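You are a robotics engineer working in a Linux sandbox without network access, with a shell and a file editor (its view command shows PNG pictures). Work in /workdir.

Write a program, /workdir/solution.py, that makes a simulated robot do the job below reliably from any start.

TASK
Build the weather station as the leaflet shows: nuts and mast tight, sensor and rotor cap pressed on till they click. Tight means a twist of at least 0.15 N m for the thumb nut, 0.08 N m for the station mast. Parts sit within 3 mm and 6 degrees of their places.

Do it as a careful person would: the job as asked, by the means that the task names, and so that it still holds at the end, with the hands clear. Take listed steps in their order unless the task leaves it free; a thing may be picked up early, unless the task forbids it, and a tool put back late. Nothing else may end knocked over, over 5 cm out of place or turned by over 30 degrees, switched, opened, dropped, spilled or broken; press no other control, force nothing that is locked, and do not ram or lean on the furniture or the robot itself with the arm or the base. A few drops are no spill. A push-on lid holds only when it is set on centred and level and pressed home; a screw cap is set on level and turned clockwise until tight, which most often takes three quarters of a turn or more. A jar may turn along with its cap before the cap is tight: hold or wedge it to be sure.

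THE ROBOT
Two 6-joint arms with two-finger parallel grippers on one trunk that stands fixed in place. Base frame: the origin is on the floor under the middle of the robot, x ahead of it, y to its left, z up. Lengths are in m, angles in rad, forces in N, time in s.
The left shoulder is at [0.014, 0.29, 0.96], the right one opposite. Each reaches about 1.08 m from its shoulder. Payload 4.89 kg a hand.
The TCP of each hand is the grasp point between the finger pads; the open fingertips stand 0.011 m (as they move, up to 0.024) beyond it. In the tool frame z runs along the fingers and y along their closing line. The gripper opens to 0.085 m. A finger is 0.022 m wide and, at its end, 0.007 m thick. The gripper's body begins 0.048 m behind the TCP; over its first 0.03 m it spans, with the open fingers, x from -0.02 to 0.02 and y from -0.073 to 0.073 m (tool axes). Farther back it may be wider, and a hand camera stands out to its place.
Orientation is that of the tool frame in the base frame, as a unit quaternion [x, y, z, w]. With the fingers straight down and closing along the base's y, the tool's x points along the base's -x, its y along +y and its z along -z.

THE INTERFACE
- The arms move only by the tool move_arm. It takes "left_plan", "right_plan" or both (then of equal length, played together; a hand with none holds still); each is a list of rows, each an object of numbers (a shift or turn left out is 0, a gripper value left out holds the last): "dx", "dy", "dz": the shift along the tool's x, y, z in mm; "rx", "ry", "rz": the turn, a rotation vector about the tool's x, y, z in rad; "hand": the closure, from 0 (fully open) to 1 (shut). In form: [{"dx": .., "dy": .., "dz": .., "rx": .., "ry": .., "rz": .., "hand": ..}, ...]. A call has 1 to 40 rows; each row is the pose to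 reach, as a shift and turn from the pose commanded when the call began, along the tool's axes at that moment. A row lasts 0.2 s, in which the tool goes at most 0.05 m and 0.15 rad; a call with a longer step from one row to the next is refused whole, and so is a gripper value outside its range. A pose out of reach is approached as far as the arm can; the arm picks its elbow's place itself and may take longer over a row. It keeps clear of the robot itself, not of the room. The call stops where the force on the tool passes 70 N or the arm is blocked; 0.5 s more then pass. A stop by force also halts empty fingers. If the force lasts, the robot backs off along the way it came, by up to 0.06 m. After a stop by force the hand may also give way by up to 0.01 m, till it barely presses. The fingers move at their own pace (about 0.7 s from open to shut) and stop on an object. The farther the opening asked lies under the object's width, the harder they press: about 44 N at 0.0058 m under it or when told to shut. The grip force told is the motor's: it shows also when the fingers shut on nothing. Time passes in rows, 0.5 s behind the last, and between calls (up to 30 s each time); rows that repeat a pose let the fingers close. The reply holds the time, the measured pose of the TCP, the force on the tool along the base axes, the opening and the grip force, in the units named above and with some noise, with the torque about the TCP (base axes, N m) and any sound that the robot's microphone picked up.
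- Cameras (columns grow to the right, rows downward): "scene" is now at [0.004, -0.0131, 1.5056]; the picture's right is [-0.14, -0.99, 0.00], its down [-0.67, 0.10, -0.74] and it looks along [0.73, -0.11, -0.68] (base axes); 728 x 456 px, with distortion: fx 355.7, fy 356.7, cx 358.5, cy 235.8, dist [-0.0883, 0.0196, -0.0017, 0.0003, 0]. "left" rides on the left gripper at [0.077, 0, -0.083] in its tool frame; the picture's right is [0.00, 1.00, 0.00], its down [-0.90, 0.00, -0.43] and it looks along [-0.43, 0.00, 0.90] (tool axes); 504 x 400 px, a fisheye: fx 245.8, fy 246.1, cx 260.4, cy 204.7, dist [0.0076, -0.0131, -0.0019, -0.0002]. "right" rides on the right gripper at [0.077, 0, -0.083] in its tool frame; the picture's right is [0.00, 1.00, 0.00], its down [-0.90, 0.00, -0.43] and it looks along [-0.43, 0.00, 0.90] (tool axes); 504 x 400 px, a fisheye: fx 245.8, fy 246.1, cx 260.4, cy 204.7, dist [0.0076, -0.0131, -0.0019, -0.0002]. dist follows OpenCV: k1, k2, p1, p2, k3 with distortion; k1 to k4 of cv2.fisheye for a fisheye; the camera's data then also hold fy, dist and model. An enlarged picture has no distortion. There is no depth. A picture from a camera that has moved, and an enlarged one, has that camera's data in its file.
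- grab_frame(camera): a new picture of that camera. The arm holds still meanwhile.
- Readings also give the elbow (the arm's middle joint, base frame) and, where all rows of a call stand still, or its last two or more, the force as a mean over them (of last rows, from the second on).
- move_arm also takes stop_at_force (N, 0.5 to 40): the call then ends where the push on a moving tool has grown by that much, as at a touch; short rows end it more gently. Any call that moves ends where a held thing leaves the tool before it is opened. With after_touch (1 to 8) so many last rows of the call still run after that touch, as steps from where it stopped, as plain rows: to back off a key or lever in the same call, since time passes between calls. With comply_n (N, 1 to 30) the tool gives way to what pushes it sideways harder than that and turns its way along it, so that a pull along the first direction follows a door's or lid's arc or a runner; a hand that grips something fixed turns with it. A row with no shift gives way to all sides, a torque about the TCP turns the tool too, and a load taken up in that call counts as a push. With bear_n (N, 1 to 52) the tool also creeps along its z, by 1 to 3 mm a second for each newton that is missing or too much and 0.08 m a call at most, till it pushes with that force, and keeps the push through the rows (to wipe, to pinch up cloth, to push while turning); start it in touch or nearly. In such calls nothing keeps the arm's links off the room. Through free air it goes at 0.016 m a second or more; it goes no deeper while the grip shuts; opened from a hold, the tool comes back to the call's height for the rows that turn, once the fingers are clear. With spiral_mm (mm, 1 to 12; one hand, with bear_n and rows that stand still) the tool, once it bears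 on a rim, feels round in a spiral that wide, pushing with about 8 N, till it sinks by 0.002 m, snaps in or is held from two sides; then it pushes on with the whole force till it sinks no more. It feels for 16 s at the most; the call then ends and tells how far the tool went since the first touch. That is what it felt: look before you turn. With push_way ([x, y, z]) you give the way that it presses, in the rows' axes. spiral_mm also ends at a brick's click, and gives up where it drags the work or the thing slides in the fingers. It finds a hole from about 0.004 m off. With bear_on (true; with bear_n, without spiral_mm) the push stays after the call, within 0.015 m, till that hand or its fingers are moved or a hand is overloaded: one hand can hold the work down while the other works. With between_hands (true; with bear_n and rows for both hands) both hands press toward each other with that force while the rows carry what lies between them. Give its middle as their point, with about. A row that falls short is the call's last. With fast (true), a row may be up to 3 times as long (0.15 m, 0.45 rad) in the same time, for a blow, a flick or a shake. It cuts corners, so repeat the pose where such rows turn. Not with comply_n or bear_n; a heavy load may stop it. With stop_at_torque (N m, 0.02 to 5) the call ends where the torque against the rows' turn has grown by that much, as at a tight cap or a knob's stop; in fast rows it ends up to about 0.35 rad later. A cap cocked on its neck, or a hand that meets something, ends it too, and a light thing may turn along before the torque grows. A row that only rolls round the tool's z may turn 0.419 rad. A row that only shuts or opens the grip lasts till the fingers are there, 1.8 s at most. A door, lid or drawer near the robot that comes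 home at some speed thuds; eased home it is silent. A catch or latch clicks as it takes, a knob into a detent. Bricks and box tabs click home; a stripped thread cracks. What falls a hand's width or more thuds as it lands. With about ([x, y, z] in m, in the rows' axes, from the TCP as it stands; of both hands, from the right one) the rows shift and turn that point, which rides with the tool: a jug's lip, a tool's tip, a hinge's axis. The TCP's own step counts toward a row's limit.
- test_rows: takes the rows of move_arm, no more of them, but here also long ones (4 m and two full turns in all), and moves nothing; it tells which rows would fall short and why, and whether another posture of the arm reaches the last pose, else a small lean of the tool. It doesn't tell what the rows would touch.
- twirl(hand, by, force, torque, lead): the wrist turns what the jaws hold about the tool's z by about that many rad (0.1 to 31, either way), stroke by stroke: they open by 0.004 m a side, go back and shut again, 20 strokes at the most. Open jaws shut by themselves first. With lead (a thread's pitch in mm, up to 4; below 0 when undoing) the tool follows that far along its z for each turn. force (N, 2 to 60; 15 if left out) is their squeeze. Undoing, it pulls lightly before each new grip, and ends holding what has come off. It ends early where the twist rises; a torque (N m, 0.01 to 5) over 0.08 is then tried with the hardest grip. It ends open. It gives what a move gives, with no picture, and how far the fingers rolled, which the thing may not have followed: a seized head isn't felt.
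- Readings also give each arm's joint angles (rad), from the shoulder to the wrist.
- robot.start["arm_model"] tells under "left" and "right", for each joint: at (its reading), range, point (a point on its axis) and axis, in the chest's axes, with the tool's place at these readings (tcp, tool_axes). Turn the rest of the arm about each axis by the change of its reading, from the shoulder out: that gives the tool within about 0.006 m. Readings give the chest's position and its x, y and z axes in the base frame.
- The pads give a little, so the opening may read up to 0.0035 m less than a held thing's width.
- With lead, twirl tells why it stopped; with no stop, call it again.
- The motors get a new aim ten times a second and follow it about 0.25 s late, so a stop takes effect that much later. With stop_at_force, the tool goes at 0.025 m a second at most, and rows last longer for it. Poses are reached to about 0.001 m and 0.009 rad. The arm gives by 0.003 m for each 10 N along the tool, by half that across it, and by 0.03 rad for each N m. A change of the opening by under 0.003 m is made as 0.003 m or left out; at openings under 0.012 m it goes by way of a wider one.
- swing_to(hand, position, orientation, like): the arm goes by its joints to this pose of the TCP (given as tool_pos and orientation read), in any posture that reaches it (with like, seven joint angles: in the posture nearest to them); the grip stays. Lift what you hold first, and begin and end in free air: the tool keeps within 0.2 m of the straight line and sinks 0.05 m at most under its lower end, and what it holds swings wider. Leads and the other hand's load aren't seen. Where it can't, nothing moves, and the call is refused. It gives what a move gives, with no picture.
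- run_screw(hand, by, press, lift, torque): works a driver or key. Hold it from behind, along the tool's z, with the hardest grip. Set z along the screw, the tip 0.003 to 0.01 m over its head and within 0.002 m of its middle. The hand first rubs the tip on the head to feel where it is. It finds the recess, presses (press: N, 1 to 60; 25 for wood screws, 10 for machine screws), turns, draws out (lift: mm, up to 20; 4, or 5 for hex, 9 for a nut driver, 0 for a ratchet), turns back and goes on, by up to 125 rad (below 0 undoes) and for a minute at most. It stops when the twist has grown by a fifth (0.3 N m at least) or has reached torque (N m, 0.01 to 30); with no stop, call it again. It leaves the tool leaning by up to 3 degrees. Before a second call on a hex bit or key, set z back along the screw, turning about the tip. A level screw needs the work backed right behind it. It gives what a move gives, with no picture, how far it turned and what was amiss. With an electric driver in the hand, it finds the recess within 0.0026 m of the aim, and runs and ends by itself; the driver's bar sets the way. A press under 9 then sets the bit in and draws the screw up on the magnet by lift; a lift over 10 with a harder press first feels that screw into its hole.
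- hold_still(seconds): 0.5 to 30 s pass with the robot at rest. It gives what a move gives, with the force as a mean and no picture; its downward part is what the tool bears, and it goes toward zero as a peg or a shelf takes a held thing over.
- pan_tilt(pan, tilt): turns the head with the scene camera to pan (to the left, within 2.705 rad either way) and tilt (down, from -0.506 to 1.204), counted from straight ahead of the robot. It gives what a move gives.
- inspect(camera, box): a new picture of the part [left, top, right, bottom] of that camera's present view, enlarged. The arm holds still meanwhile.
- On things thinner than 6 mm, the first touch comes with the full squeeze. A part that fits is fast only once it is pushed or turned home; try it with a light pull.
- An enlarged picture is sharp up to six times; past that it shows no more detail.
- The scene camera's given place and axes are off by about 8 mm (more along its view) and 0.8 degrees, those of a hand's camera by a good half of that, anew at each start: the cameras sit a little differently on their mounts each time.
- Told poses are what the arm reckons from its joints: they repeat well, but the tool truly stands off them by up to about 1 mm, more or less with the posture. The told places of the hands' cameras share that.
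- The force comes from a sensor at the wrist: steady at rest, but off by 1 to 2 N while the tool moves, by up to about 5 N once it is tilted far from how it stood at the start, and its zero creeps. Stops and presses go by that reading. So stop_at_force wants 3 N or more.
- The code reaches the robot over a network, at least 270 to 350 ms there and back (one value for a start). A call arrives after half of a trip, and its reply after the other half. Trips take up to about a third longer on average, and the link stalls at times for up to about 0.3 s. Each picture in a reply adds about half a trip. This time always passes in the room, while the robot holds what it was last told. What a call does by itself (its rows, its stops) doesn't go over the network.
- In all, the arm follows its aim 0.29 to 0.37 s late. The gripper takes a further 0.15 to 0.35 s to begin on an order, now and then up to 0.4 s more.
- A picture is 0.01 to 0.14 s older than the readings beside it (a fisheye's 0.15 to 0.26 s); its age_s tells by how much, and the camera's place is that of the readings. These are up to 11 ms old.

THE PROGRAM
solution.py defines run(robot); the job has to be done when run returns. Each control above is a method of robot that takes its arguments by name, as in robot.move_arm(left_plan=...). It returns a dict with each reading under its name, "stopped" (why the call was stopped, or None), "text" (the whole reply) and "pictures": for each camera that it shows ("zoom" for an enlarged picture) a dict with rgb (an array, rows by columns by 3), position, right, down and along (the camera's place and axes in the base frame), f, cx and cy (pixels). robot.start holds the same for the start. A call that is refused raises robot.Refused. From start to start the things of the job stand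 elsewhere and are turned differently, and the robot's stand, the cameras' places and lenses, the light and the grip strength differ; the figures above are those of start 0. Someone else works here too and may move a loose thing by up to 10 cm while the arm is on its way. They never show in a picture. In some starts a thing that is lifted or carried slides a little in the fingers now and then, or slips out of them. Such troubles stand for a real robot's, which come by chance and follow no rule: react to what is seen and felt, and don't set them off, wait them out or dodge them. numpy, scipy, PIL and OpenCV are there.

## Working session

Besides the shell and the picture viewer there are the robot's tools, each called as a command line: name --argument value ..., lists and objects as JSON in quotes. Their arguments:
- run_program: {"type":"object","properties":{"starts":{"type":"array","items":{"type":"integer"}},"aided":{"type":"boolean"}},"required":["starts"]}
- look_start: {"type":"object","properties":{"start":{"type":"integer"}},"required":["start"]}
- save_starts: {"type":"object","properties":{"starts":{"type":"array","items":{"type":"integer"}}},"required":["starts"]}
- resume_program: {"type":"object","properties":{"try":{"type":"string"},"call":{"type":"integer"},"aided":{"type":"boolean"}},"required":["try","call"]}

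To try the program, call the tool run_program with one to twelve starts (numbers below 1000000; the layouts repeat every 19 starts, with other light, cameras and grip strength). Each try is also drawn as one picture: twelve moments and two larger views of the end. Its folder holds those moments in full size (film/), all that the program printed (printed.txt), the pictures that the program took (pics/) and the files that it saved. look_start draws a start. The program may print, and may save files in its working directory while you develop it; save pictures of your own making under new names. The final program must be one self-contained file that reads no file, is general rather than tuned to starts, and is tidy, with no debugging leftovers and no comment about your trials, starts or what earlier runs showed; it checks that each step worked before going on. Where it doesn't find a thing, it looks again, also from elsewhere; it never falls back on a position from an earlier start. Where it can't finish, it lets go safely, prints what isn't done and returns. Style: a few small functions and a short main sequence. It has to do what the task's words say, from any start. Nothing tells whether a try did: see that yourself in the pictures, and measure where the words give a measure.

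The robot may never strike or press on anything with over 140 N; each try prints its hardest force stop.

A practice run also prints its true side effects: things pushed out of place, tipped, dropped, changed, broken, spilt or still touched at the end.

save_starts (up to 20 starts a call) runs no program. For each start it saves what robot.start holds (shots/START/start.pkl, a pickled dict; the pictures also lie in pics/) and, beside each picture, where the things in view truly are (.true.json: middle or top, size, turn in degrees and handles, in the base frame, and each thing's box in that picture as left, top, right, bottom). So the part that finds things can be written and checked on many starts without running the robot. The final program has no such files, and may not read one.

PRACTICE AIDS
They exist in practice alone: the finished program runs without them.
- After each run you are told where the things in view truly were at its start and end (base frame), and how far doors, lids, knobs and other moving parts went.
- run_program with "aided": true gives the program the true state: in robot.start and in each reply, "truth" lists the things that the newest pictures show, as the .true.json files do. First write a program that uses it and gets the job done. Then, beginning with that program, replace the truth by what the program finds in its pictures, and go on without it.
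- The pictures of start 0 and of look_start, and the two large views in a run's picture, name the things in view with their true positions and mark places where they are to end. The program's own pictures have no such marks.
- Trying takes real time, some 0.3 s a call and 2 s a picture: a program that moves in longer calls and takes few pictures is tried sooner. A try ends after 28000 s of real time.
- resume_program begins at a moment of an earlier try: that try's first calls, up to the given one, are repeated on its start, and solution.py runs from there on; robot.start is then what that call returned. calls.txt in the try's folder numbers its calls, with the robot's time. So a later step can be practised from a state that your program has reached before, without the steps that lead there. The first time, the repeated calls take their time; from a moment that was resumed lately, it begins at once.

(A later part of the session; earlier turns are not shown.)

```bash
cd /workdir && ls && wc -l src/*.py && cat mk.sh && cat src/a_*.py src/b_*.py src/c_*.py
```

```text
__pycache__
bundle.py
core0.py
d1.py
data.py
dev.py
ed.py
exp.py
explib.py
f.sh
lib.py
mk.sh
mock.py
mon.sh
mont.py
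noroute.pkl
old
pics
replay.py
runs
shapefit.py
shots
solution.py
src
start0
t1.py
t12.py
t2.py
t3.py
t4.py
t6.py
tmp
   70 src/a_geometry.py
  178 src/b_shapes.py
  251 src/c_vision.py
  336 src/d_find.py
  254 src/e_arm.py
  203 src/f_plan.py
  251 src/g_hands.py
  289 src/h_job.py
 1832 total
cd /workdir; cat src/[a-z]_*.py ${1:+} > solution.py; [ "$1" = final ] || cat dev.py >> solution.py; python3 -m py_compile solution.py && wc -l solution.py
"""Builds the weather station with two arms, guided by the hand cameras and by touch.

Lengths are in mm, angles in rad; a pose is a 4x4 matrix. Every thing is a model of convex
solids, which serves to find it in pictures and to keep the hands clear of it.
"""
import collections
import contextlib
import functools
import itertools

import cv2
import numpy as np
from numpy import pi
from numpy.linalg import inv, norm
from scipy.spatial import ConvexHull
from scipy.spatial.transform import Rotation

# ---------------------------------------------------------------- geometry

AHEAD, LEFT, UP = np.eye(3)
TABLE = 740.


def unit(v):
    return v / (norm(v, axis=-1, keepdims=True) + 1e-12)


def pose(shift=(0, 0, 0), turn=(0, 0, 0)):
    """A pose, or an array of poses, from shifts and rotation vectors."""
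    shift, turn = np.broadcast_arrays(np.asarray(shift, float), np.asarray(turn, float))
    T = np.zeros(shift.shape[:-1] + (4, 4))
    R = Rotation.from_rotvec(turn.reshape(-1, 3).copy()).as_matrix()
    T[..., :3, :3], T[..., :3, 3], T[..., 3, 3] = R.reshape(shift.shape + (3,)), shift, 1
    return T


def spin(angle):
    return pose(turn=np.multiply.outer(angle, UP))


def lifted(T, height):
    return pose(np.multiply.outer(height, UP)) @ T


def turn_of(T):
    return Rotation.from_matrix(T[..., :3, :3].copy()).as_rotvec()


def lean_of(T):
    """How far a tool is from pointing straight down."""
    return np.arccos(-T[..., 2, 2].clip(-1, 1))


def carried(T, points):
    return points @ np.swapaxes(T[..., :3, :3], -1, -2) + T[..., None, :3, 3]


def point(T, p):
    return T[..., :3, :3] @ np.asarray(p, float) + T[..., :3, 3]


def down(place=(0, 0, 0), yaw=0., tilt=0.):
    """The tool pointing down; a tilt about the closing line leans it to its camera's side."""
    return pose(place) @ spin(yaw) @ pose(turn=np.multiply.outer(pi - tilt, LEFT))


def between(A, B, shares):
    """Poses at these shares of the straight way from A to B."""
    D = inv(A) @ B
    return A @ pose(np.outer(shares, D[:3, 3]), np.outer(shares, turn_of(D)))


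# ---------------------------------------------------------------- the things' models

def ring(r, z, x=0., y=0., n=24):
    a = (np.arange(n) + .5) * 2 * pi / n
    return np.c_[x + r * np.cos(a), y + r * np.sin(a), np.full(n, z)]


def lathe(*profile, **place):
    return np.vstack([ring(r, z, **place) for r, z in profile])


def rod(r, bottom, top, x=0., y=0.):
    return lathe((r, bottom), (r, top), x=x, y=y, n=12)


def dome(r, height, z):
    return [(r * np.cos(a), z + height * np.sin(a)) for a in np.linspace(0, 1.4, 6)]


def box(xs, ys, zs):
    return np.array(list(itertools.product(xs, ys, zs)), float)


def slab(length, width, r, z):
    corners = ring(r, z, n=16)
    return corners + np.sign(corners) * [length / 2 - r, width / 2 - r, 0]


def bore(r, bottom, top, **place):
    """Both rims of a hole that goes through."""
    return [ring(r, top, n=16, **place), ring(r, bottom, n=16, **place)[::-1]]


COMPASS = unit(np.delete(box(*[(-1, 0, 1)] * 3), 13, 0))


class Shape:
    """Convex solids, each with its colour, and lines on their faces such as the rims of holes."""

    def __init__(self, solids, lines=(), step=1.5):
        self.colours, self.solids = zip(*solids)
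        self.lines = lines
        self.corners = np.vstack(self.solids)
        self.middle = (self.corners.min(0) + self.corners.max(0)) / 2
        self.radius = norm(self.corners - self.middle, axis=1).max()
        self.planes, edges = [], []
        for V in self.solids:
            hull = ConvexHull(V)
            N = hull.equations[:, :3]
            bevels = np.c_[COMPASS, -(V @ COMPASS.T).max(0)]
            self.planes.append(np.unique(np.vstack([hull.equations, bevels]).round(4), axis=0))
            edges += [(V[face[j - 1]], V[face[j - 2]], N[f], N[g])
                      for f, face in enumerate(hull.simplices)
                      for j, g in enumerate(hull.neighbors[f]) if g > f and N[f] @ N[g] < .9999]
        for L in lines:
            normal = unit(np.cross(L[1] - L[0], L[2] - L[1]))
            edges += [(a, b, normal, 0 * normal) for a, b in zip(L, np.roll(L, 1, 0))]
        A, B, N1, N2 = map(np.array, zip(*edges))
        length = norm(B - A, axis=1)
        count = np.ceil(length / step).astype(int)
        i = np.repeat(np.arange(len(count)), count)
        share = np.concatenate([(np.arange(n) + .5) / n for n in count])
        self.points = A[i] + (B - A)[i] * share[:, None]
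        self.spans, self.faces = ((B - A) / count[:, None])[i], (N1[i], N2[i])
        self.sharp = (N1 * N2).sum(1)[i] < .8

    def entry(self, eye, points):
        """At what share of the way from the eye to each point a solid is met; inf for none."""
        first = np.full(len(points), np.inf)
        for Q in self.planes:
            start = Q[:, :3] @ eye + Q[:, 3] + .05
            rate = (points - eye) @ Q[:, :3].T + 1e-9
            enter = np.where(rate < 0, -start / rate, 0).max(1)
            leave = np.where(rate > 0, -start / rate, np.inf).min(1)
            first = np.where(enter < leave, np.minimum(first, enter), first)
        return first

    def distance(self, points):
        return np.hstack([np.min([(part @ Q[:, :3].T + Q[:, 3]).max(1) for Q in self.planes], 0)
                          for part in np.array_split(points, len(points) // 2000 + 1)])

    def outline(self, eye):
        """Which of the edge points show from the eye."""
        one, two = (((eye - self.points) * N).sum(1) > 0 for N in self.faces)
        i = np.flatnonzero((one != two) | (one & self.sharp))
        return i[self.entry(eye, self.points[i]) > 1]


def tube(side, top, r, height, hole):
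    profile = (r - .7, 0), (r, .7), (r, height - .7), (r - .7, height)
    return Shape([(side, lathe(*profile[:3])), (top, lathe(*profile[2:]))], bore(hole, 0, height))


def plate(colour, solids=(), lines=()):
    shell = np.vstack([slab(120.3, 54.4, 9, 0), slab(120.3, 54.4, 9, 8.3), slab(109, 43.1, 3, 14)])
    holes = [ring(3.2, 14, x, n=16) for x in (-ROD_X, ROD_X)]
    return Shape([(colour, shell), *solids], [*holes, *lines], 2.5)


def board(length, width, peg_top, pegs, blocks=(), lines=()):
    solids = [box((-length / 2, length / 2), (-width / 2, width / 2), (0, 8)), *blocks,
              *[rod(2.4, 8, peg_top, x, y) for x, y in pegs]]
    return Shape([('wood', V) for V in solids], lines, 3)


def cup_shape():
    """The origin is on the peg under the block; x runs to the bowl, which opens toward y."""
    def bowl(P):
        return P[:, [1, 2, 0]] * [1, -1, 1] + [43, 1.7, 4]
    solids = [box((-2.8, 2.8), (-2.8, 2.8), (-13, 0)), box((-4, 11), (-5.5, 5.5), (0, 8)),
              box((11, 27.7), (-1.6, 1.6), (0, 8)), bowl(lathe(*dome(16, 16, 0)))]
    return Shape([('yellow', V) for V in solids], [bowl(ring(14.2, 0))])


def vane_shape():
    def level(P):
        return P[:, [2, 0, 1]] + [0, 0, 9]
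    fin = np.array([(x, y, z) for y in (-1.1, 1.1) for x, z in
                    ((-32.6, 7), (-32.6, 11), (-61, 28), (-77.5, 28), (-77.5, 1.7), (-61, 1.7))])
    return Shape([('orange', fin), ('orange', level(rod(3.2, -36, 30))),
                  ('orange', lathe((9.9, 0), (9.9, 17.5))),
                  ('steel', level(lathe((5.4, 30), (1, 49.5), n=12)))], bore(3, 0, 17.5))


ROD_X = 38
SOCKETS = spin(np.arange(3) * 2 * pi / 3) @ pose((13.45, 0, 16))
SHAPES = dict(
    foot=Shape([('green', box((-80.3, 80.3), (-60.3, 60.3), (0, 12))), ('green', lathe((20, 12), (20, 46))),
                ('white', box((-54, 54), (-21.1, 21.1), (46.5, 49.3))), ('steel', rod(2.8, 50, 58.3)),
                *[('steel', rod(2.8, 50, 125, x)) for x in (-ROD_X, ROD_X)]], step=3),
    sensor=Shape([('red', lathe((7.1, 0), (8, .9), (8, 10.8), (6.6, 12))),
                  ('red', lathe((6.6, 12), (8, 12.8), (8, 21), (6.5, 22.6))),
                  ('wood', lathe((6.5, 22.6), (6.5, 32.8), (5.1, 34)))], [ring(3.2, 0)[::-1]]),
    spacer=tube('dim', 'grey', 7.5, 16, 3.35),
    louvre=plate('white', lines=[ring(11.7, 14)]),
    roof=plate('blue', solids=[('steel', rod(3.1, 14, 26))]),
    nut=Shape([('yellow', rod(7, 0, 4.6)), ('yellow', lathe((12.6, 4.6), (12.6, 13.4), (12.2, 13.8)))],
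              bore(3.2, 0, 13.8)),
    mast=Shape([('steel', lathe((10, 0), (10, 50.5))), ('sky', lathe((10, 50.5), (9, 51.5))),
                ('steel', rod(2.8, 51.5, 120)), ('sky', rod(2.5, 120, 121))], step=2),
    vane=vane_shape(),
    collar=tube('yellow', 'yellow', 9, 18, 3.25),
    hub=Shape([('grey', lathe((24.9, 0), (24.9, 16), n=48))],
              [*bore(3.2, 0, 16), *carried(SOCKETS, ring(4.3, 0, n=4))]),
    cup=cup_shape(),
    cap=Shape([('grey', lathe((12.8, 0), *dome(12.8, 7.4, 9)))], [ring(3.2, 0)[::-1]]),
    peg_board=board(160, 136, 16, itertools.product((-54, 0, 54), (-48, 0, 48))),
    rotor_board=board(170, 260, 22, [(60, 35), (3, -108), (-11, -45), (-59, -106)],
                      [box((-26.5, 8), (-2, 124.5), (8, 23.5))],
                      [ring(4.3, 23.5, -3, y, n=4) for y in (10, 60, 110)]),
    leaflet=Shape([('white', np.array([(x, y, z) for y in (-210, 210)
                                       for x, z in ((-85, 0), (85, 0), (69, 300))]))], step=8),
    finger=Shape([('grey', np.vstack([box((-11.5, 11.5), (-.3, 8), (.5,)),
                                      box((-11.5, 11.5), (-.3, 14), (-12, -40))])),
                  ('grey', np.vstack([box((-20, 20), (1, 20), (-34,)),
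                                      box((-20, 20), (-4, 45), (-65, -100))]))], step=20),
    palm=Shape([('grey', box((-20, 20), (-45, 45), (-48, -100)))], step=50),
    wrist=Shape([('grey', rod(39, -200, -85)), ('grey', box((-58, 105), (-22, 22), (-80, -120))),
                 ('grey', rod(60, -300, -195))], step=50),
)

# The ways in which a thing can lie, and how many turns about its axis leave it the same.
UPRIGHT, FLIPPED, LYING = np.eye(4), pose(turn=(pi, 0, 0)), pose(turn=(0, pi / 2, 0))
ROLLED = pose(turn=(pi / 2, 0, 0))
RESTS = dict(
    sensor=[UPRIGHT, LYING, FLIPPED], spacer=[UPRIGHT, LYING], louvre=[UPRIGHT, FLIPPED],
    roof=[UPRIGHT, FLIPPED], nut=[UPRIGHT, LYING, FLIPPED], mast=[UPRIGHT, LYING],
    vane=[UPRIGHT, ROLLED, inv(ROLLED)], collar=[UPRIGHT, LYING], hub=[UPRIGHT, LYING, FLIPPED],
    cup=[pose(turn=(0, -.17, 0)) @ ROLLED, pose(turn=(0, .08, 0)) @ inv(ROLLED)],
    cap=[UPRIGHT, LYING, FLIPPED], foot=[UPRIGHT], peg_board=[UPRIGHT], rotor_board=[UPRIGHT],
    leaflet=[UPRIGHT])
ROUND = 24
TURNS = dict(sensor=ROUND, spacer=ROUND, nut=ROUND, mast=ROUND, collar=ROUND, cap=ROUND, hub=3,
             louvre=2, roof=2, foot=2, peg_board=2, leaflet=1, rotor_board=1, vane=1, cup=1)
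BOARDS, PLATES = ('rotor_board', 'peg_board'), ('louvre', 'roof')
FIXTURES = 'leaflet', *BOARDS


# ---------------------------------------------------------------- seeing

# Logarithms of red/green, blue/green and green, each against the table top's colour.
COLOURS = dict(
    table=[(.03, .04, -.1), (-.01, .1, -.26)], wood=[(-.03, -.15, .48), (-.05, -.21, -.03)],
    grass=[(-.27, -.5, -.23)], green=[(-.42, .08, .03), (-.31, .02, -.35)], blue=[(-.47, .38, .34)],
    white=[(-.21, .17, .81), (-.14, .06, .87)], red=[(.58, .01, -.29)],
    grey=[(-.22, .24, -.15), (-.2, .23, -.64), (-.14, .18, -1.22)],
    yellow=[(.03, -.55, .24), (.15, -1, -.4)], orange=[(.38, -.32, .19), (.6, -.78, -.41)])
MOUNT_SPREAD = np.array([3, 3, 8, .008, .008, .008])


class Thing:
    """A thing at a pose. Its credit tells how sure it is that the thing is there."""

    def __init__(self, kind, T):
        self.kind, self.shape, self.T, self.credit = kind, SHAPES[kind], T, np.inf

    @property
    def middle(self):
        return point(self.T, self.shape.middle)

    @property
    def corners(self):
        return carried(self.T, self.shape.corners)

    def distance(self, points):
        return self.shape.distance(carried(inv(self.T), points))

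    def entry(self, eye, points):
        back = inv(self.T)
        return self.shape.entry(point(back, eye), carried(back, points))


class Camera:
    """What is learnt of a hand's camera: how it truly sits, and how it renders the table."""

    def __init__(self):
        self.error, self.table = np.eye(4), None


class View:
    """A picture. Near things are those that the hands had before the camera when it was taken."""

    def __init__(self, picture, camera, near=()):
        self.camera, self.near, self.told = camera, list(near), np.eye(4)
        self.told[:3] = np.array([picture[k] for k in ('right', 'down', 'along', 'position')]).T
        self.told[:3, 3] *= 1000
        self.f, self.centre = picture['f'], np.array([picture['cx'], picture['cy']])
        self.rgb = cv2.GaussianBlur(picture['rgb'].astype(np.float32), (0, 0), 1)
        self.size, self.soft = np.array(self.rgb.shape[1::-1]), np.sqrt(self.rgb + 8)
        if camera.table is None:
            camera.table = np.median(self.rgb[100:-100, 100:-100], (0, 1))

    @property
    def C(self):
        return self.told @ self.camera.error

    @property
    def eye(self):
        return self.C[:3, 3]

    def project(self, points):
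        C = self.C
        local = (points - C[:3, 3]) @ C[:3, :3]
        return self.centre + self.f * local[..., :2] / np.maximum(local[..., 2:], 5)

    def ray(self, pixel):
        return unit(self.C[:3, :3] @ np.r_[(pixel - self.centre) / self.f, 1])

    def scale(self, place):
        """Pixels to the mm there."""
        return self.f / norm(place - self.eye)

    def holds(self, pixels, border=4):
        return ((pixels >= border) & (pixels < self.size - border)).all(-1)

    def colours(self):
        """For each colour a picture: 1 where it surely is, -1 where it surely is not."""
        log = np.log((self.rgb + 4) / (self.camera.table + 4)).transpose(2, 0, 1)
        a, b, light = log[0] - log[1], log[2] - log[1], log[1]
        far = np.sqrt([np.min([(a - A) ** 2 + (b - B) ** 2 + .06 * (light - L) ** 2
                               for A, B, L in samples], 0) for samples in COLOURS.values()])
        best, second = np.partition(far, 1, axis=0)[:2]
        lead = np.clip((np.where(far == best, second, best) - far) / .07, -1, 1)
        found = dict(zip(COLOURS, lead))
        found['sky'] = np.max([found[c] for c in ('white', 'grey', 'blue')], 0)
        found['steel'], found['dim'] = np.maximum(found['white'], -.1), np.maximum(found['grey'], -.3)
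        return found

    def share_of(self, colour, points):
        """For each row of points: how surely, on average, the colour shows there."""
        pixels = np.float32(self.project(points))
        return cv2.remap(self.colours()[colour], pixels, None, cv2.INTER_NEAREST).mean(1)

    def edge_field(self):
        """The picture's edges as vectors, each turned by twice its normal's angle."""
        slope = cv2.Sobel(self.soft, -1, 1, 0) + 1j * cv2.Sobel(self.soft, -1, 0, 1)
        square = (slope ** 2).sum(2) / 16
        return np.dstack([square.real, square.imag]) / (abs(square) + .1)[..., None]

    def paint(self, things, corner=(0, 0), size=None):
        """A picture of the things: their solids' numbers, counted from 1."""
        labels = np.zeros((self.size if size is None else size)[::-1], np.uint8)
        solids = [carried(thing.T, V) for thing in things for V in thing.shape.solids]
        for k in np.argsort([V[:, 2].max() for V in solids]):
            hull = cv2.convexHull(np.int32((self.project(solids[k]) - corner) * 8))
            cv2.fillConvexPoly(labels, hull, int(k) + 1, shift=3)
        return labels

    def edges(self, thing, others):
        """The thing's edge points that show, with the piece of edge that each stands for."""
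        eye = self.eye
        i = thing.shape.outline(point(inv(thing.T), eye))
        i = i[self.holds(self.project(carried(thing.T, thing.shape.points[i])))]
        way = unit(thing.middle - eye)
        for other in [o for o in self.near + others if o is not thing]:
            if norm(np.cross(other.middle - eye, way)) < other.shape.radius + thing.shape.radius:
                i = i[other.entry(eye, carried(thing.T, thing.shape.points[i])) > .995]
        return thing.shape.points[i], thing.shape.spans[i]


def traced(view, T, points, spans):
    """Edge points in the picture: their pixels, the edge's direction there and its length."""
    pixels = view.project(carried(T, points))
    along = view.project(carried(T, points + spans)) - pixels
    return pixels, unit(along), norm(along, axis=-1)


def nearest_edges(view, pixels, along, reach):
    """Across each model edge: how far off the picture's edge lies, and how clear it is."""
    across = along[:, ::-1] * [1, -1]
    steps = np.arange(-reach - 2, reach + 3.)
    profile = 0
    for side in (-1.2, 0, 1.2):
        at = np.float32((pixels + side * along)[:, None] + across[:, None] * steps[:, None])
        profile += cv2.remap(view.soft, at, None, cv2.INTER_LINEAR, borderMode=cv2.BORDER_REPLICATE)
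    slope = norm(profile[:, 2:] - profile[:, :-2], axis=2) / 3
    before, mid, after = slope[:, :-2], slope[:, 1:-1], slope[:, 2:]
    merit = np.sqrt(np.minimum(mid, 1)) * np.exp(-(steps[2:-2] / reach) ** 2)
    merit *= (mid >= before) & (mid >= after) & (mid > .12)
    best = np.arange(len(mid)), merit.argmax(1)
    a, b, c = before[best], mid[best], after[best]
    offset = steps[2:-2][best[1]] + np.clip(.5 * (a - c) / (a - 2 * b + c - 1e-9), -.5, .5)
    return offset, np.clip(b / .5, 0, 1) * (merit[best] > 0)


def edge_terms(view, thing, guide, edges, reach):
    """For least squares: each edge point's miss, its weight, its place, and how a shift moves it.

    The picture's edges are sought near those of the guide.
    """
    pixels, along, length = traced(view, guide.T, *edges)
    miss, clear = nearest_edges(view, pixels, along, reach)
    weight = clear * length / (1 + (miss * 3 / reach) ** 2) * 60 / (length.sum() + 100)
    C, X, across = view.C, carried(thing.T, edges[0]), along[:, ::-1] * [1, -1]
    miss += ((pixels - view.project(X)) * across).sum(1)
    pull = np.c_[across * view.f, -(across * (pixels - view.centre)).sum(1)] @ C[:3, :3].T
    return miss, weight, X, pull / ((X - C[:3, 3]) @ C[:3, 2])[:, None]


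def twist_rows(frame, X, pull):
    return np.c_[pull @ frame[:3, :3], np.cross(X - frame[:3, 3], pull) @ frame[:3, :3]]


def twisted(frame, twist):
    return frame @ pose(twist[..., :3], twist[..., 3:]) @ inv(frame)


def agreement(thing, views, others):
    """The share of the thing's edges that the pictures bear out, and those edges' length."""
    found, total = 0, 1e-6
    for view in views:
        pixels, along, length = traced(view, thing.T, *view.edges(thing, others))
        if len(pixels):
            miss, clear = nearest_edges(view, pixels, along, 3)
            scale = view.scale(thing.middle)
            found += length @ (clear * np.exp(-(miss / (1 + .15 * scale)) ** 2)) / scale
            total += length.sum() / scale
    return found / total, total / len(views)


def fit(thing, views, others, spread, frame=None, reaches=(5, 4, 3, 3), start=np.zeros(6),
        guides=None, camera=None):
    """Moves the thing onto the pictures' edges by a twist in the frame, and gives that twist.

    The spread tells how large a twist is to be expected. With a camera, its place on the hand is
    corrected too.
    """
    frame = pose(thing.middle) if frame is None else frame
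    spread = np.r_[spread, MOUNT_SPREAD * (1 if camera else 1e-6)]
    T, twist = thing.T, np.r_[start, np.zeros(6)]
    thing.T = twisted(frame, twist[:6]) @ T
    for k, reach in enumerate(reaches):
        leads = guides if guides and k == 0 else [thing] * len(views)
        if k in (0, 1, 4):
            shown = [view.edges(lead, others) for view, lead in zip(views, leads)]
        H, g = np.diag(spread ** -2), -twist / spread ** 2
        for view, lead, edges in zip(views, leads, shown):
            if len(edges[0]):
                miss, weight, X, pull = edge_terms(view, thing, lead, edges, reach)
                J = np.c_[twist_rows(frame, X, pull), -twist_rows(view.C, X, pull)]
                H, g = H + J.T @ (weight[:, None] * J), g + J.T @ (weight * miss)
        step = np.linalg.solve(H, g)
        twist = twist + step
        thing.T = twisted(frame, twist[:6]) @ T
        if camera:
            camera.error = camera.error @ pose(step[6:9], step[9:])
    return twist[:6]


def sweep(thing, views, others, spread, frame):
    """The twist, of many tried, that lays the thing's edges best on the pictures'."""
    chance, best = np.random.default_rng(0), np.zeros((1, 6))
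    shown = [view.edges(thing, others) for view in views]
    shown = [[part[::len(part) // 120 + 1] for part in edges] for edges in shown]
    for width in (1, .5, .25, .12):
        twists = chance.choice(best, 300) + width * spread * chance.normal(size=(300, 6))
        T, score = twisted(frame, twists) @ thing.T, -.003 * norm(twists / spread, axis=1) ** 2
        for view, edges in zip(views, shown):
            if len(edges[0]):
                blur = 1 + .4 * width * spread[:3].max() * view.scale(thing.middle)
                pixels, along, length = traced(view, T, *edges)
                field = cv2.remap(cv2.GaussianBlur(view.edge_field, (0, 0), blur),
                                  np.float32(pixels), None, cv2.INTER_LINEAR) @ (1, 1j)
                match = -(field * (along @ (1, -1j)) ** 2).real * blur ** .5
                score += (match * length).sum(1) / length.sum(1) / len(views)
        best = twists[np.argsort(-score)[:12]]
    return best[0]


def settle(thing, views, others, *spreads, frame=None):
    """Fits the thing from where it is thought to be and from the best of a sweep.

    A later, wider spread wins only where it fits clearly better. Gives the share of the thing's
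    edges that the pictures bear out.
    """
    frame = pose(thing.middle) if frame is None else frame
    before, results = thing.T, []
    for rank, spread in enumerate(map(np.array, spreads)):
        thing.T = before
        for start in (np.zeros(6), sweep(thing, views, others, spread, frame)):
            thing.T = before
            twist = fit(thing, views, others, spread, frame, start=start)
            share = agreement(thing, views, others)[0]
            results.append((share - .06 * rank - .003 * norm(twist / spread) ** 2, share, thing.T))
    _, share, thing.T = max(results, key=lambda result: result[0])
    return share
```

```bash
cd /workdir && cat src/d_*.py
```

```text
# ---------------------------------------------------------------- finding things

# For each colour: the kinds that show it, with the least patch, in square mm, that each gives.
SIGNS = dict(
    green=dict(foot=6000), blue=dict(roof=2500), white=dict(louvre=2500), orange=dict(vane=150),
    red=dict(sensor=90), yellow=dict(cup=550, nut=200, collar=100),
    grey=dict(hub=600, cap=220, spacer=70, mast=40), sky=dict(mast=40))
SIGN = {kind: colour for colour, kinds in SIGNS.items() for kind in kinds}
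KIT = dict(foot=1, sensor=1, spacer=6, louvre=2, roof=1, nut=2, mast=1, vane=1, collar=1, hub=1,
           cup=3, cap=1)


def resting(kind, rest, yaw, place):
    """A thing that lies in that way, with its middle over the place on which it stands."""
    thing = Thing(kind, spin(yaw) @ rest)
    thing.T = pose(place - np.r_[thing.middle[:2], thing.corners[:, 2].min()]) @ thing.T
    return thing


def yaws(kind, rest):
    """The turns on the table that give the thing another outline."""
    if abs(rest[2, 2]) < .9:
        return np.arange(0, 2 * pi, pi / 12)
    return [0.] if TURNS[kind] > 2 else np.arange(0, 2 * pi / TURNS[kind], pi / 18)


def alike(kind, T):
    """The poses that cannot be told from this one."""
    return T @ spin(np.arange(TURNS[kind]) * 2 * pi / TURNS[kind])


def wobble(kind):
    """How much the lean of a thing on a flat top may differ from that of its model."""
    return .04 if kind in ('cup', 'vane') else .001


def ground(view, pixel, things, kinds=()):
    """Where the sight through a pixel meets the table, or what a thing of those kinds may lie on."""
    ray, flat = view.ray(pixel), (*FIXTURES, 'foot', *[p for p in PLATES if p not in kinds])
    end = view.eye + ray * (TABLE - view.eye[2]) / min(ray[2], -.05)
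    share = min([1] + [t.entry(view.eye, end[None])[0] for t in things if t.kind in flat])
    return view.eye + share * (end - view.eye)


def slide_to(thing, view, pixel):
    ray, middle = view.ray(pixel), thing.middle
    thing.T = pose(view.eye + ray * (middle[2] - view.eye[2]) / ray[2] - middle) @ thing.T


def colour_match(thing, view, colours, reach):
    """Slides the thing to where it covers the most of its colours. Gives that area, and its own."""
    pixels = view.project(thing.corners)
    low = np.int32(np.clip(pixels.min(0) - 1, -reach, view.size))
    size = np.int32(np.clip(pixels.max(0) + 2, 0, view.size + reach)) - low
    if size.min() < 2:
        return 0, 1
    labels, score = view.paint([thing], low, size), 0
    crop = np.float32([[1, 0, reach - low[0]], [0, 1, reach - low[1]]])
    for colour in set(thing.shape.colours):
        mask = np.float32([0] + [c == colour for c in thing.shape.colours])[labels]
        patch = cv2.warpAffine(colours[colour], crop, (size + 2 * reach).tolist(), flags=0)
        score += cv2.matchTemplate(patch, mask, cv2.TM_CCORR)
    shift = np.array(cv2.minMaxLoc(score)[3]) - reach
    slide_to(thing, view, view.project(thing.middle) + shift)
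    area = view.scale(thing.middle) ** 2
    return score.max() / area, max(np.count_nonzero(labels), 1) / area


def explain(view, colours, things):
    """Takes what the things account for out of the colour pictures, and gives those."""
    owners = np.repeat(range(len(things)), [len(thing.shape.solids) for thing in things])
    owners = np.r_[-1, owners][view.paint(things)]
    for k in set(np.unique(owners)) - {-1}:
        thing, shown = things[k], np.uint8(owners == k)
        holes = np.zeros_like(shown)
        for line in thing.shape.lines:
            cv2.fillConvexPoly(holes, np.int32(view.project(carried(thing.T, line))), 1)
        margin = np.ones([2 * int(2 * view.scale(thing.middle) + 1.5) + 1] * 2)
        covered, holes = (cv2.dilate(mask, margin) > 0 for mask in (shown, holes & shown))
        own = {'wood'} if thing.kind in BOARDS else (
            {*thing.shape.colours, 'steel', 'sky', 'dim'} if thing.kind in KIT else colours)
        for colour, picture in colours.items():
            mask = covered if colour in own else holes
            picture[mask] = np.minimum(picture[mask], 0) * (thing.kind in FIXTURES)
    return colours


def unexplained(view, things):
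    return explain(view, view.colours(), things + view.near)


def blobs(view, picture):
    """The patches of a colour, largest first: middle pixel, size, pixel count, wholly in view."""
    _, _, stats, middles = cv2.connectedComponentsWithStats(np.uint8(picture > .15))
    return [(middles[k], stats[k, 2:4].max(), stats[k, 4],
             view.holds(np.array([stats[k, :2], stats[k, :2] + stats[k, 2:4]]), 1).all())
            for k in 1 + np.argsort(-stats[1:, 4]) if stats[k, 4] > 25]


def guesses(kinds, view, colours, pixel, base, reach, count=4):
    """The likeliest ways for things of those kinds to lie at a pixel, judged by colour."""
    ranked = []
    for kind, rests in kinds.items():
        for rest in rests:
            tried = []
            for yaw in yaws(kind, rest):
                thing = resting(kind, rest, yaw, base)
                slide_to(thing, view, pixel)
                tried.append((*colour_match(thing, view, colours, reach), thing))
            tried.sort(key=lambda guess: -guess[0])
            other_way = [g for g in tried if (g[2].T[:3, :3] * tried[0][2].T[:3, :3]).sum() < 1]
            ranked += tried[:1] + other_way[:1]
    ranked.sort(key=lambda guess: -guess[0])
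    return [g for g in ranked[:count] if g[0] > .75 * ranked[0][0] > 0]


def overlap(one, other):
    """Whether a new find stands where a part is known to be."""
    if other.kind in BOARDS or (
            norm(one.middle - other.middle) > one.shape.radius + other.shape.radius):
        return False
    cores = carried(one.T, np.array([V.mean(0) for V in one.shape.solids]))
    return other.distance(np.vstack([one.corners, cores])).min() < -4 or (
        other.distance(cores).min() < 1)


def identify(kinds, views, colours, pixel, reach, others, raised=False):
    """What lies at a pixel of the first view, if anything."""
    view, ranked = views[0], []
    base = ground(view, pixel, others, kinds)
    for score, own, thing in guesses(kinds, view, colours, pixel, base, reach, 2 + 3 * len(views)):
        colour_match(thing, view, colours, 8)
        lean = wobble(thing.kind)
        if raised or thing.kind == 'mast':
            settle(thing, views, others, (4, 4, 6, *[.08 if raised else .005] * 3))
        fit(thing, views, others, (3, 3, .5, lean, lean, .2), reaches=(6, 4, 3, 3))
        share, length = agreement(thing, views, others)
        thing.credit = share + .5 * score / own
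        upright = thing.T[2, 2] > .9
        if thing.credit > .6 and not any(o.credit > thing.credit and overlap(thing, o) for o in others):
            ranked.append(((share - .2) * length + 4 * np.sqrt(score) + 12 * upright, thing))
    return max(ranked, key=lambda pair: pair[0], default=(0, None))[1]


def guide(thing, view, colours, others, reach=25.):
    """The thing as this one picture alone would place it."""
    copy = Thing(thing.kind, thing.T)
    colour_match(copy, view, colours, int(reach * view.scale(copy.middle)))
    fit(copy, [view], others, (5, 5, 8, .02, .02, .05), reaches=(8, 6, 4, 3))
    return copy


class Scene:
    """The table top and the things on it; the station is the foot and what has been put on it."""

    def __init__(self):
        self.plan = View(dict(rgb=np.zeros((260, 560, 3)), right=(0, -1, 0), down=(-1, 0, 0), f=1e4,
                              along=(0, 0, -1), position=(.9, -.15, 30.74), cx=280, cy=130), Camera())
        self.fixtures, self.station, self.loose = [], [], []
        self.depths, self.site, self.last_seen, self.gone = None, None, {}, []
        self.upset, self.lost = {'sensor', 'spacer', 'collar', 'cup'}, set()

    def things(self, but=None):
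        return [t for t in self.fixtures + self.station + self.loose if t is not but]

    def admit(self, thing, group):
        self.loose[:] = [other for other in self.loose if not overlap(thing, other)]
        group.append(thing)

    def lose(self, thing):
        """Notes that a part has got away: it may lie in any way, and even on the station."""
        self.upset.add(thing.kind)
        self.lost.add(thing.kind)
        self.last_seen[thing.kind] = thing.middle
        self.gone.append(thing.middle)

    def on_station(self, place):
        return bool(self.station) and all(abs(point(inv(self.station[0].T), place)[:2]) < (83, 63))

    def floor(self):
        """The height above which a hand meets nothing that may have been overlooked."""
        return TABLE + (30 if any(thing.kind == 'mast' for thing in self.things()) else 125)

    def chart(self, views):
        """Finds the table top, the leaflet and the boards in pictures of all of it."""
        colours = self.flattened(views)
        top = cv2.morphologyEx(np.uint8(colours['grass'] < 0), cv2.MORPH_OPEN, np.ones((25, 25)))
        top = cv2.morphologyEx(top, cv2.MORPH_CLOSE, np.ones((15, 15)))
        self.depths = 3 * cv2.distanceTransform(np.pad(top[1:-1, 1:-1], 1), cv2.DIST_L2, 3)
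        self.fixtures, self.loose = [], []
        for kind in FIXTURES:
            self.fixtures.append(self.fixture(kind, colours, views))
            colours['wood'][self.plan.paint(self.fixtures[-1:]) > 0] = -1

    def flattened(self, views):
        """Colour pictures of the table as from far above, 3 mm to the pixel."""
        rows, columns = np.indices((260, 560))
        places = np.dstack([1290 - 3. * rows, 690 - 3. * columns, np.full(rows.shape, TABLE + 4)])
        colours = {c: np.full(rows.shape, unseen, np.float32)
                   for c, unseen in dict(wood=-.5, white=0, grass=1).items()}
        nearest = np.inf
        for view in views:
            pixels, seen = np.float32(view.project(places)), view.colours()
            seen.update(wood=seen['wood'] + .5, white=seen['white'].clip(0) - seen['table'].clip(0))
            distance = np.where(view.holds(pixels), norm(places - view.eye, axis=2), np.inf)
            better, nearest = distance < nearest, np.minimum(distance, nearest)
            for c in colours:
                colours[c][better] = cv2.remap(seen[c], pixels, None, cv2.INTER_LINEAR)[better]
        return colours

    def fixture(self, kind, colours, views):
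        """The leaflet, which faces the robot, or one of the boards that the parts came on."""
        rough = guesses({kind: [UPRIGHT]}, self.plan, colours, self.plan.centre, TABLE * UP, 230)[0][2].T
        options = [Thing(kind, T) for T in rough @ spin(np.array([0, pi]))
                   if kind != 'leaflet' or T[0, 0] >= 0]
        if kind == 'leaflet':
            options = [Thing(kind, options[0].T @ spin(yaw)) for yaw in (-.3, -.15, 0, .15, .3)]
        for thing in options:
            fit(thing, views, self.fixtures, (9, 9, .1, 1e-4, 1e-4, .1), reaches=(16, 12, 8, 6, 4, 3))
        return max(options, key=lambda thing: agreement(thing, views, self.fixtures)[0])

    def inland(self, places):
        """How far places lie inside the table's edge."""
        pixels = np.int32(self.plan.project(places).clip(0, self.plan.size - 1))
        return self.depths[pixels[..., 1], pixels[..., 0]]

    def sought(self, colour):
        """The kinds that a patch of that colour may be, with the ways in which they may lie."""
        known = {thing.kind for thing in self.things()} & {'foot', 'mast'}
        return {kind: RESTS[kind] if kind in self.upset else [UPRIGHT]
                for kind in SIGNS[colour] if kind not in known}

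    def forget(self, view, things):
        """Drops those of the things that should show in the picture and don't."""
        colours = view.colours()
        for thing in [t for t in things if view.holds(view.project(t.corners)).all()]:
            copy, others = Thing(thing.kind, thing.T), self.things(but=thing)
            if len(view.edges(copy, others)[0]) > .6 * len(view.edges(copy, [])[0]) > 0:
                score, own = colour_match(copy, view, colours, int(4 * view.scale(copy.middle)))
                if score < .15 * own and agreement(thing, [view], others)[0] < .3:
                    self.loose.remove(thing)
                    self.gone.append(thing.middle)

    def discover(self, view, signs=SIGNS):
        """Adds the things that show in the picture and are not yet known."""
        colours = unexplained(view, self.things())
        for colour in signs:
            tried = []
            while self.sought(colour) and (
                    new := [b for b in blobs(view, colours[colour]) if b[1:3] not in tried]):
                pixel, size, count, whole = new[0]
                tried.append((size, count))
                base = ground(view, pixel, self.things())
                scale = view.scale(base)
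                kinds = {kind: rests for kind, rests in self.sought(colour).items()
                         if count > SIGNS[colour][kind] * scale ** 2
                         and size < 7 * SHAPES[kind].radius * scale
                         and (kind in self.lost or not self.on_station(base))}
                if whole and self.inland(base) > 0 and (thing := identify(
                        kinds, [view], colours, pixel, int(size * .4) + 6, self.things())):
                    if view.holds(view.project(thing.middle), 20):
                        self.admit(thing, self.loose)
                    explain(view, colours, [thing])

    def locate(self, thing, views):
        """Tells from two close views, the first from above, what the thing is and how it lies."""
        self.loose.remove(thing)
        others, top, finds = self.things(), views[0], []
        for raised in (False, True):
            if find := identify(self.sought(SIGN[thing.kind]), views, unexplained(top, others),
                                top.project(thing.middle), int(10 * top.scale(thing.middle)), others,
                                raised):
                lean = wobble(find.kind)
                find.credit = .5 + settle(find, views, others, (2, 2, 3, lean, lean, .03),
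                                          (3, 3, 4, .12, .12, .08))
                finds.append(find)
                if find.credit > .95:
                    break
        if not finds:
            return None if self.on_station(thing.middle) else self.discover(top)
        thing = max(finds, key=lambda find: find.credit)
        thing.T = lifted(thing.T, max(TABLE - thing.corners[:, 2].min(), 0))
        if thing.kind == 'hub':
            find_sockets(thing, views, others)
        if TURNS[thing.kind] == ROUND:
            thing.T = thing.T @ spin(np.arctan2(thing.T[2, 1], thing.T[2, 0]))
        self.admit(thing, self.loose)
        return thing

    def move_station(self, host, before):
        """What was put on after the host goes along with it."""
        for rider in self.station[self.station.index(host) + 1:]:
            rider.T = host.T @ inv(before) @ rider.T

    def sight(self, host, view):
        """Finds anew where a part of the station is. Gives how well the picture bears that out."""
        before = host.T
        share = settle(host, [view], self.station, (1.2, 1.2, .7, .001, .001, .01))
        host.T = lifted(host.T, before[2, 3] - host.T[2, 3])
        self.move_station(host, before)
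        return share

    def follow_rotor(self, hub, view):
        """Finds how the hub has turned on its spindle: roughly by its cups, then by its sockets."""
        before, cups = hub.T, sum(thing.kind == 'cup' for thing in self.station)
        if cups:
            block = box(np.arange(-4, 12), np.arange(-5, 6), [8])
            blocks = carried(SOCKETS[:cups], block).reshape(-1, 3)
            turns = before @ spin(np.arange(-pi, pi, .02))
            hub.T = turns[view.share_of('yellow', carried(turns, blocks)).argmax()]
            self.move_station(hub, before)
        before = hub.T
        find_sockets(hub, [view], self.station, .15 if cups else 1)
        self.move_station(hub, before)

    def refind_station(self, view):
        """Follows the station if it has been shifted."""
        foot = self.station[0]
        if agreement(foot, [view], self.station)[0] < .35:
            before, reach = foot.T, int(110 * view.scale(foot.middle))
            if found := identify({'foot': [UPRIGHT]}, [view], view.colours(),
                                 view.project(foot.middle), reach, self.fixtures):
                foot.T = max(alike('foot', found.T), key=lambda T: T[:3, 0] @ before[:3, 0])
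                self.move_station(foot, before)


def find_sockets(hub, views, others, reach=1.):
    """Turns the hub about its axis to where its sockets show."""
    results = []
    for T in hub.T @ spin(np.arange(-reach, reach + .01, .1)):
        hub.T = T
        fit(hub, views, others, (.5, .5, .3, .001, .001, .1), T, reaches=(6, 4, 3))
        results.append((agreement(hub, views, others)[0], hub.T))
    hub.T = max(results, key=lambda result: result[0])[1]
```

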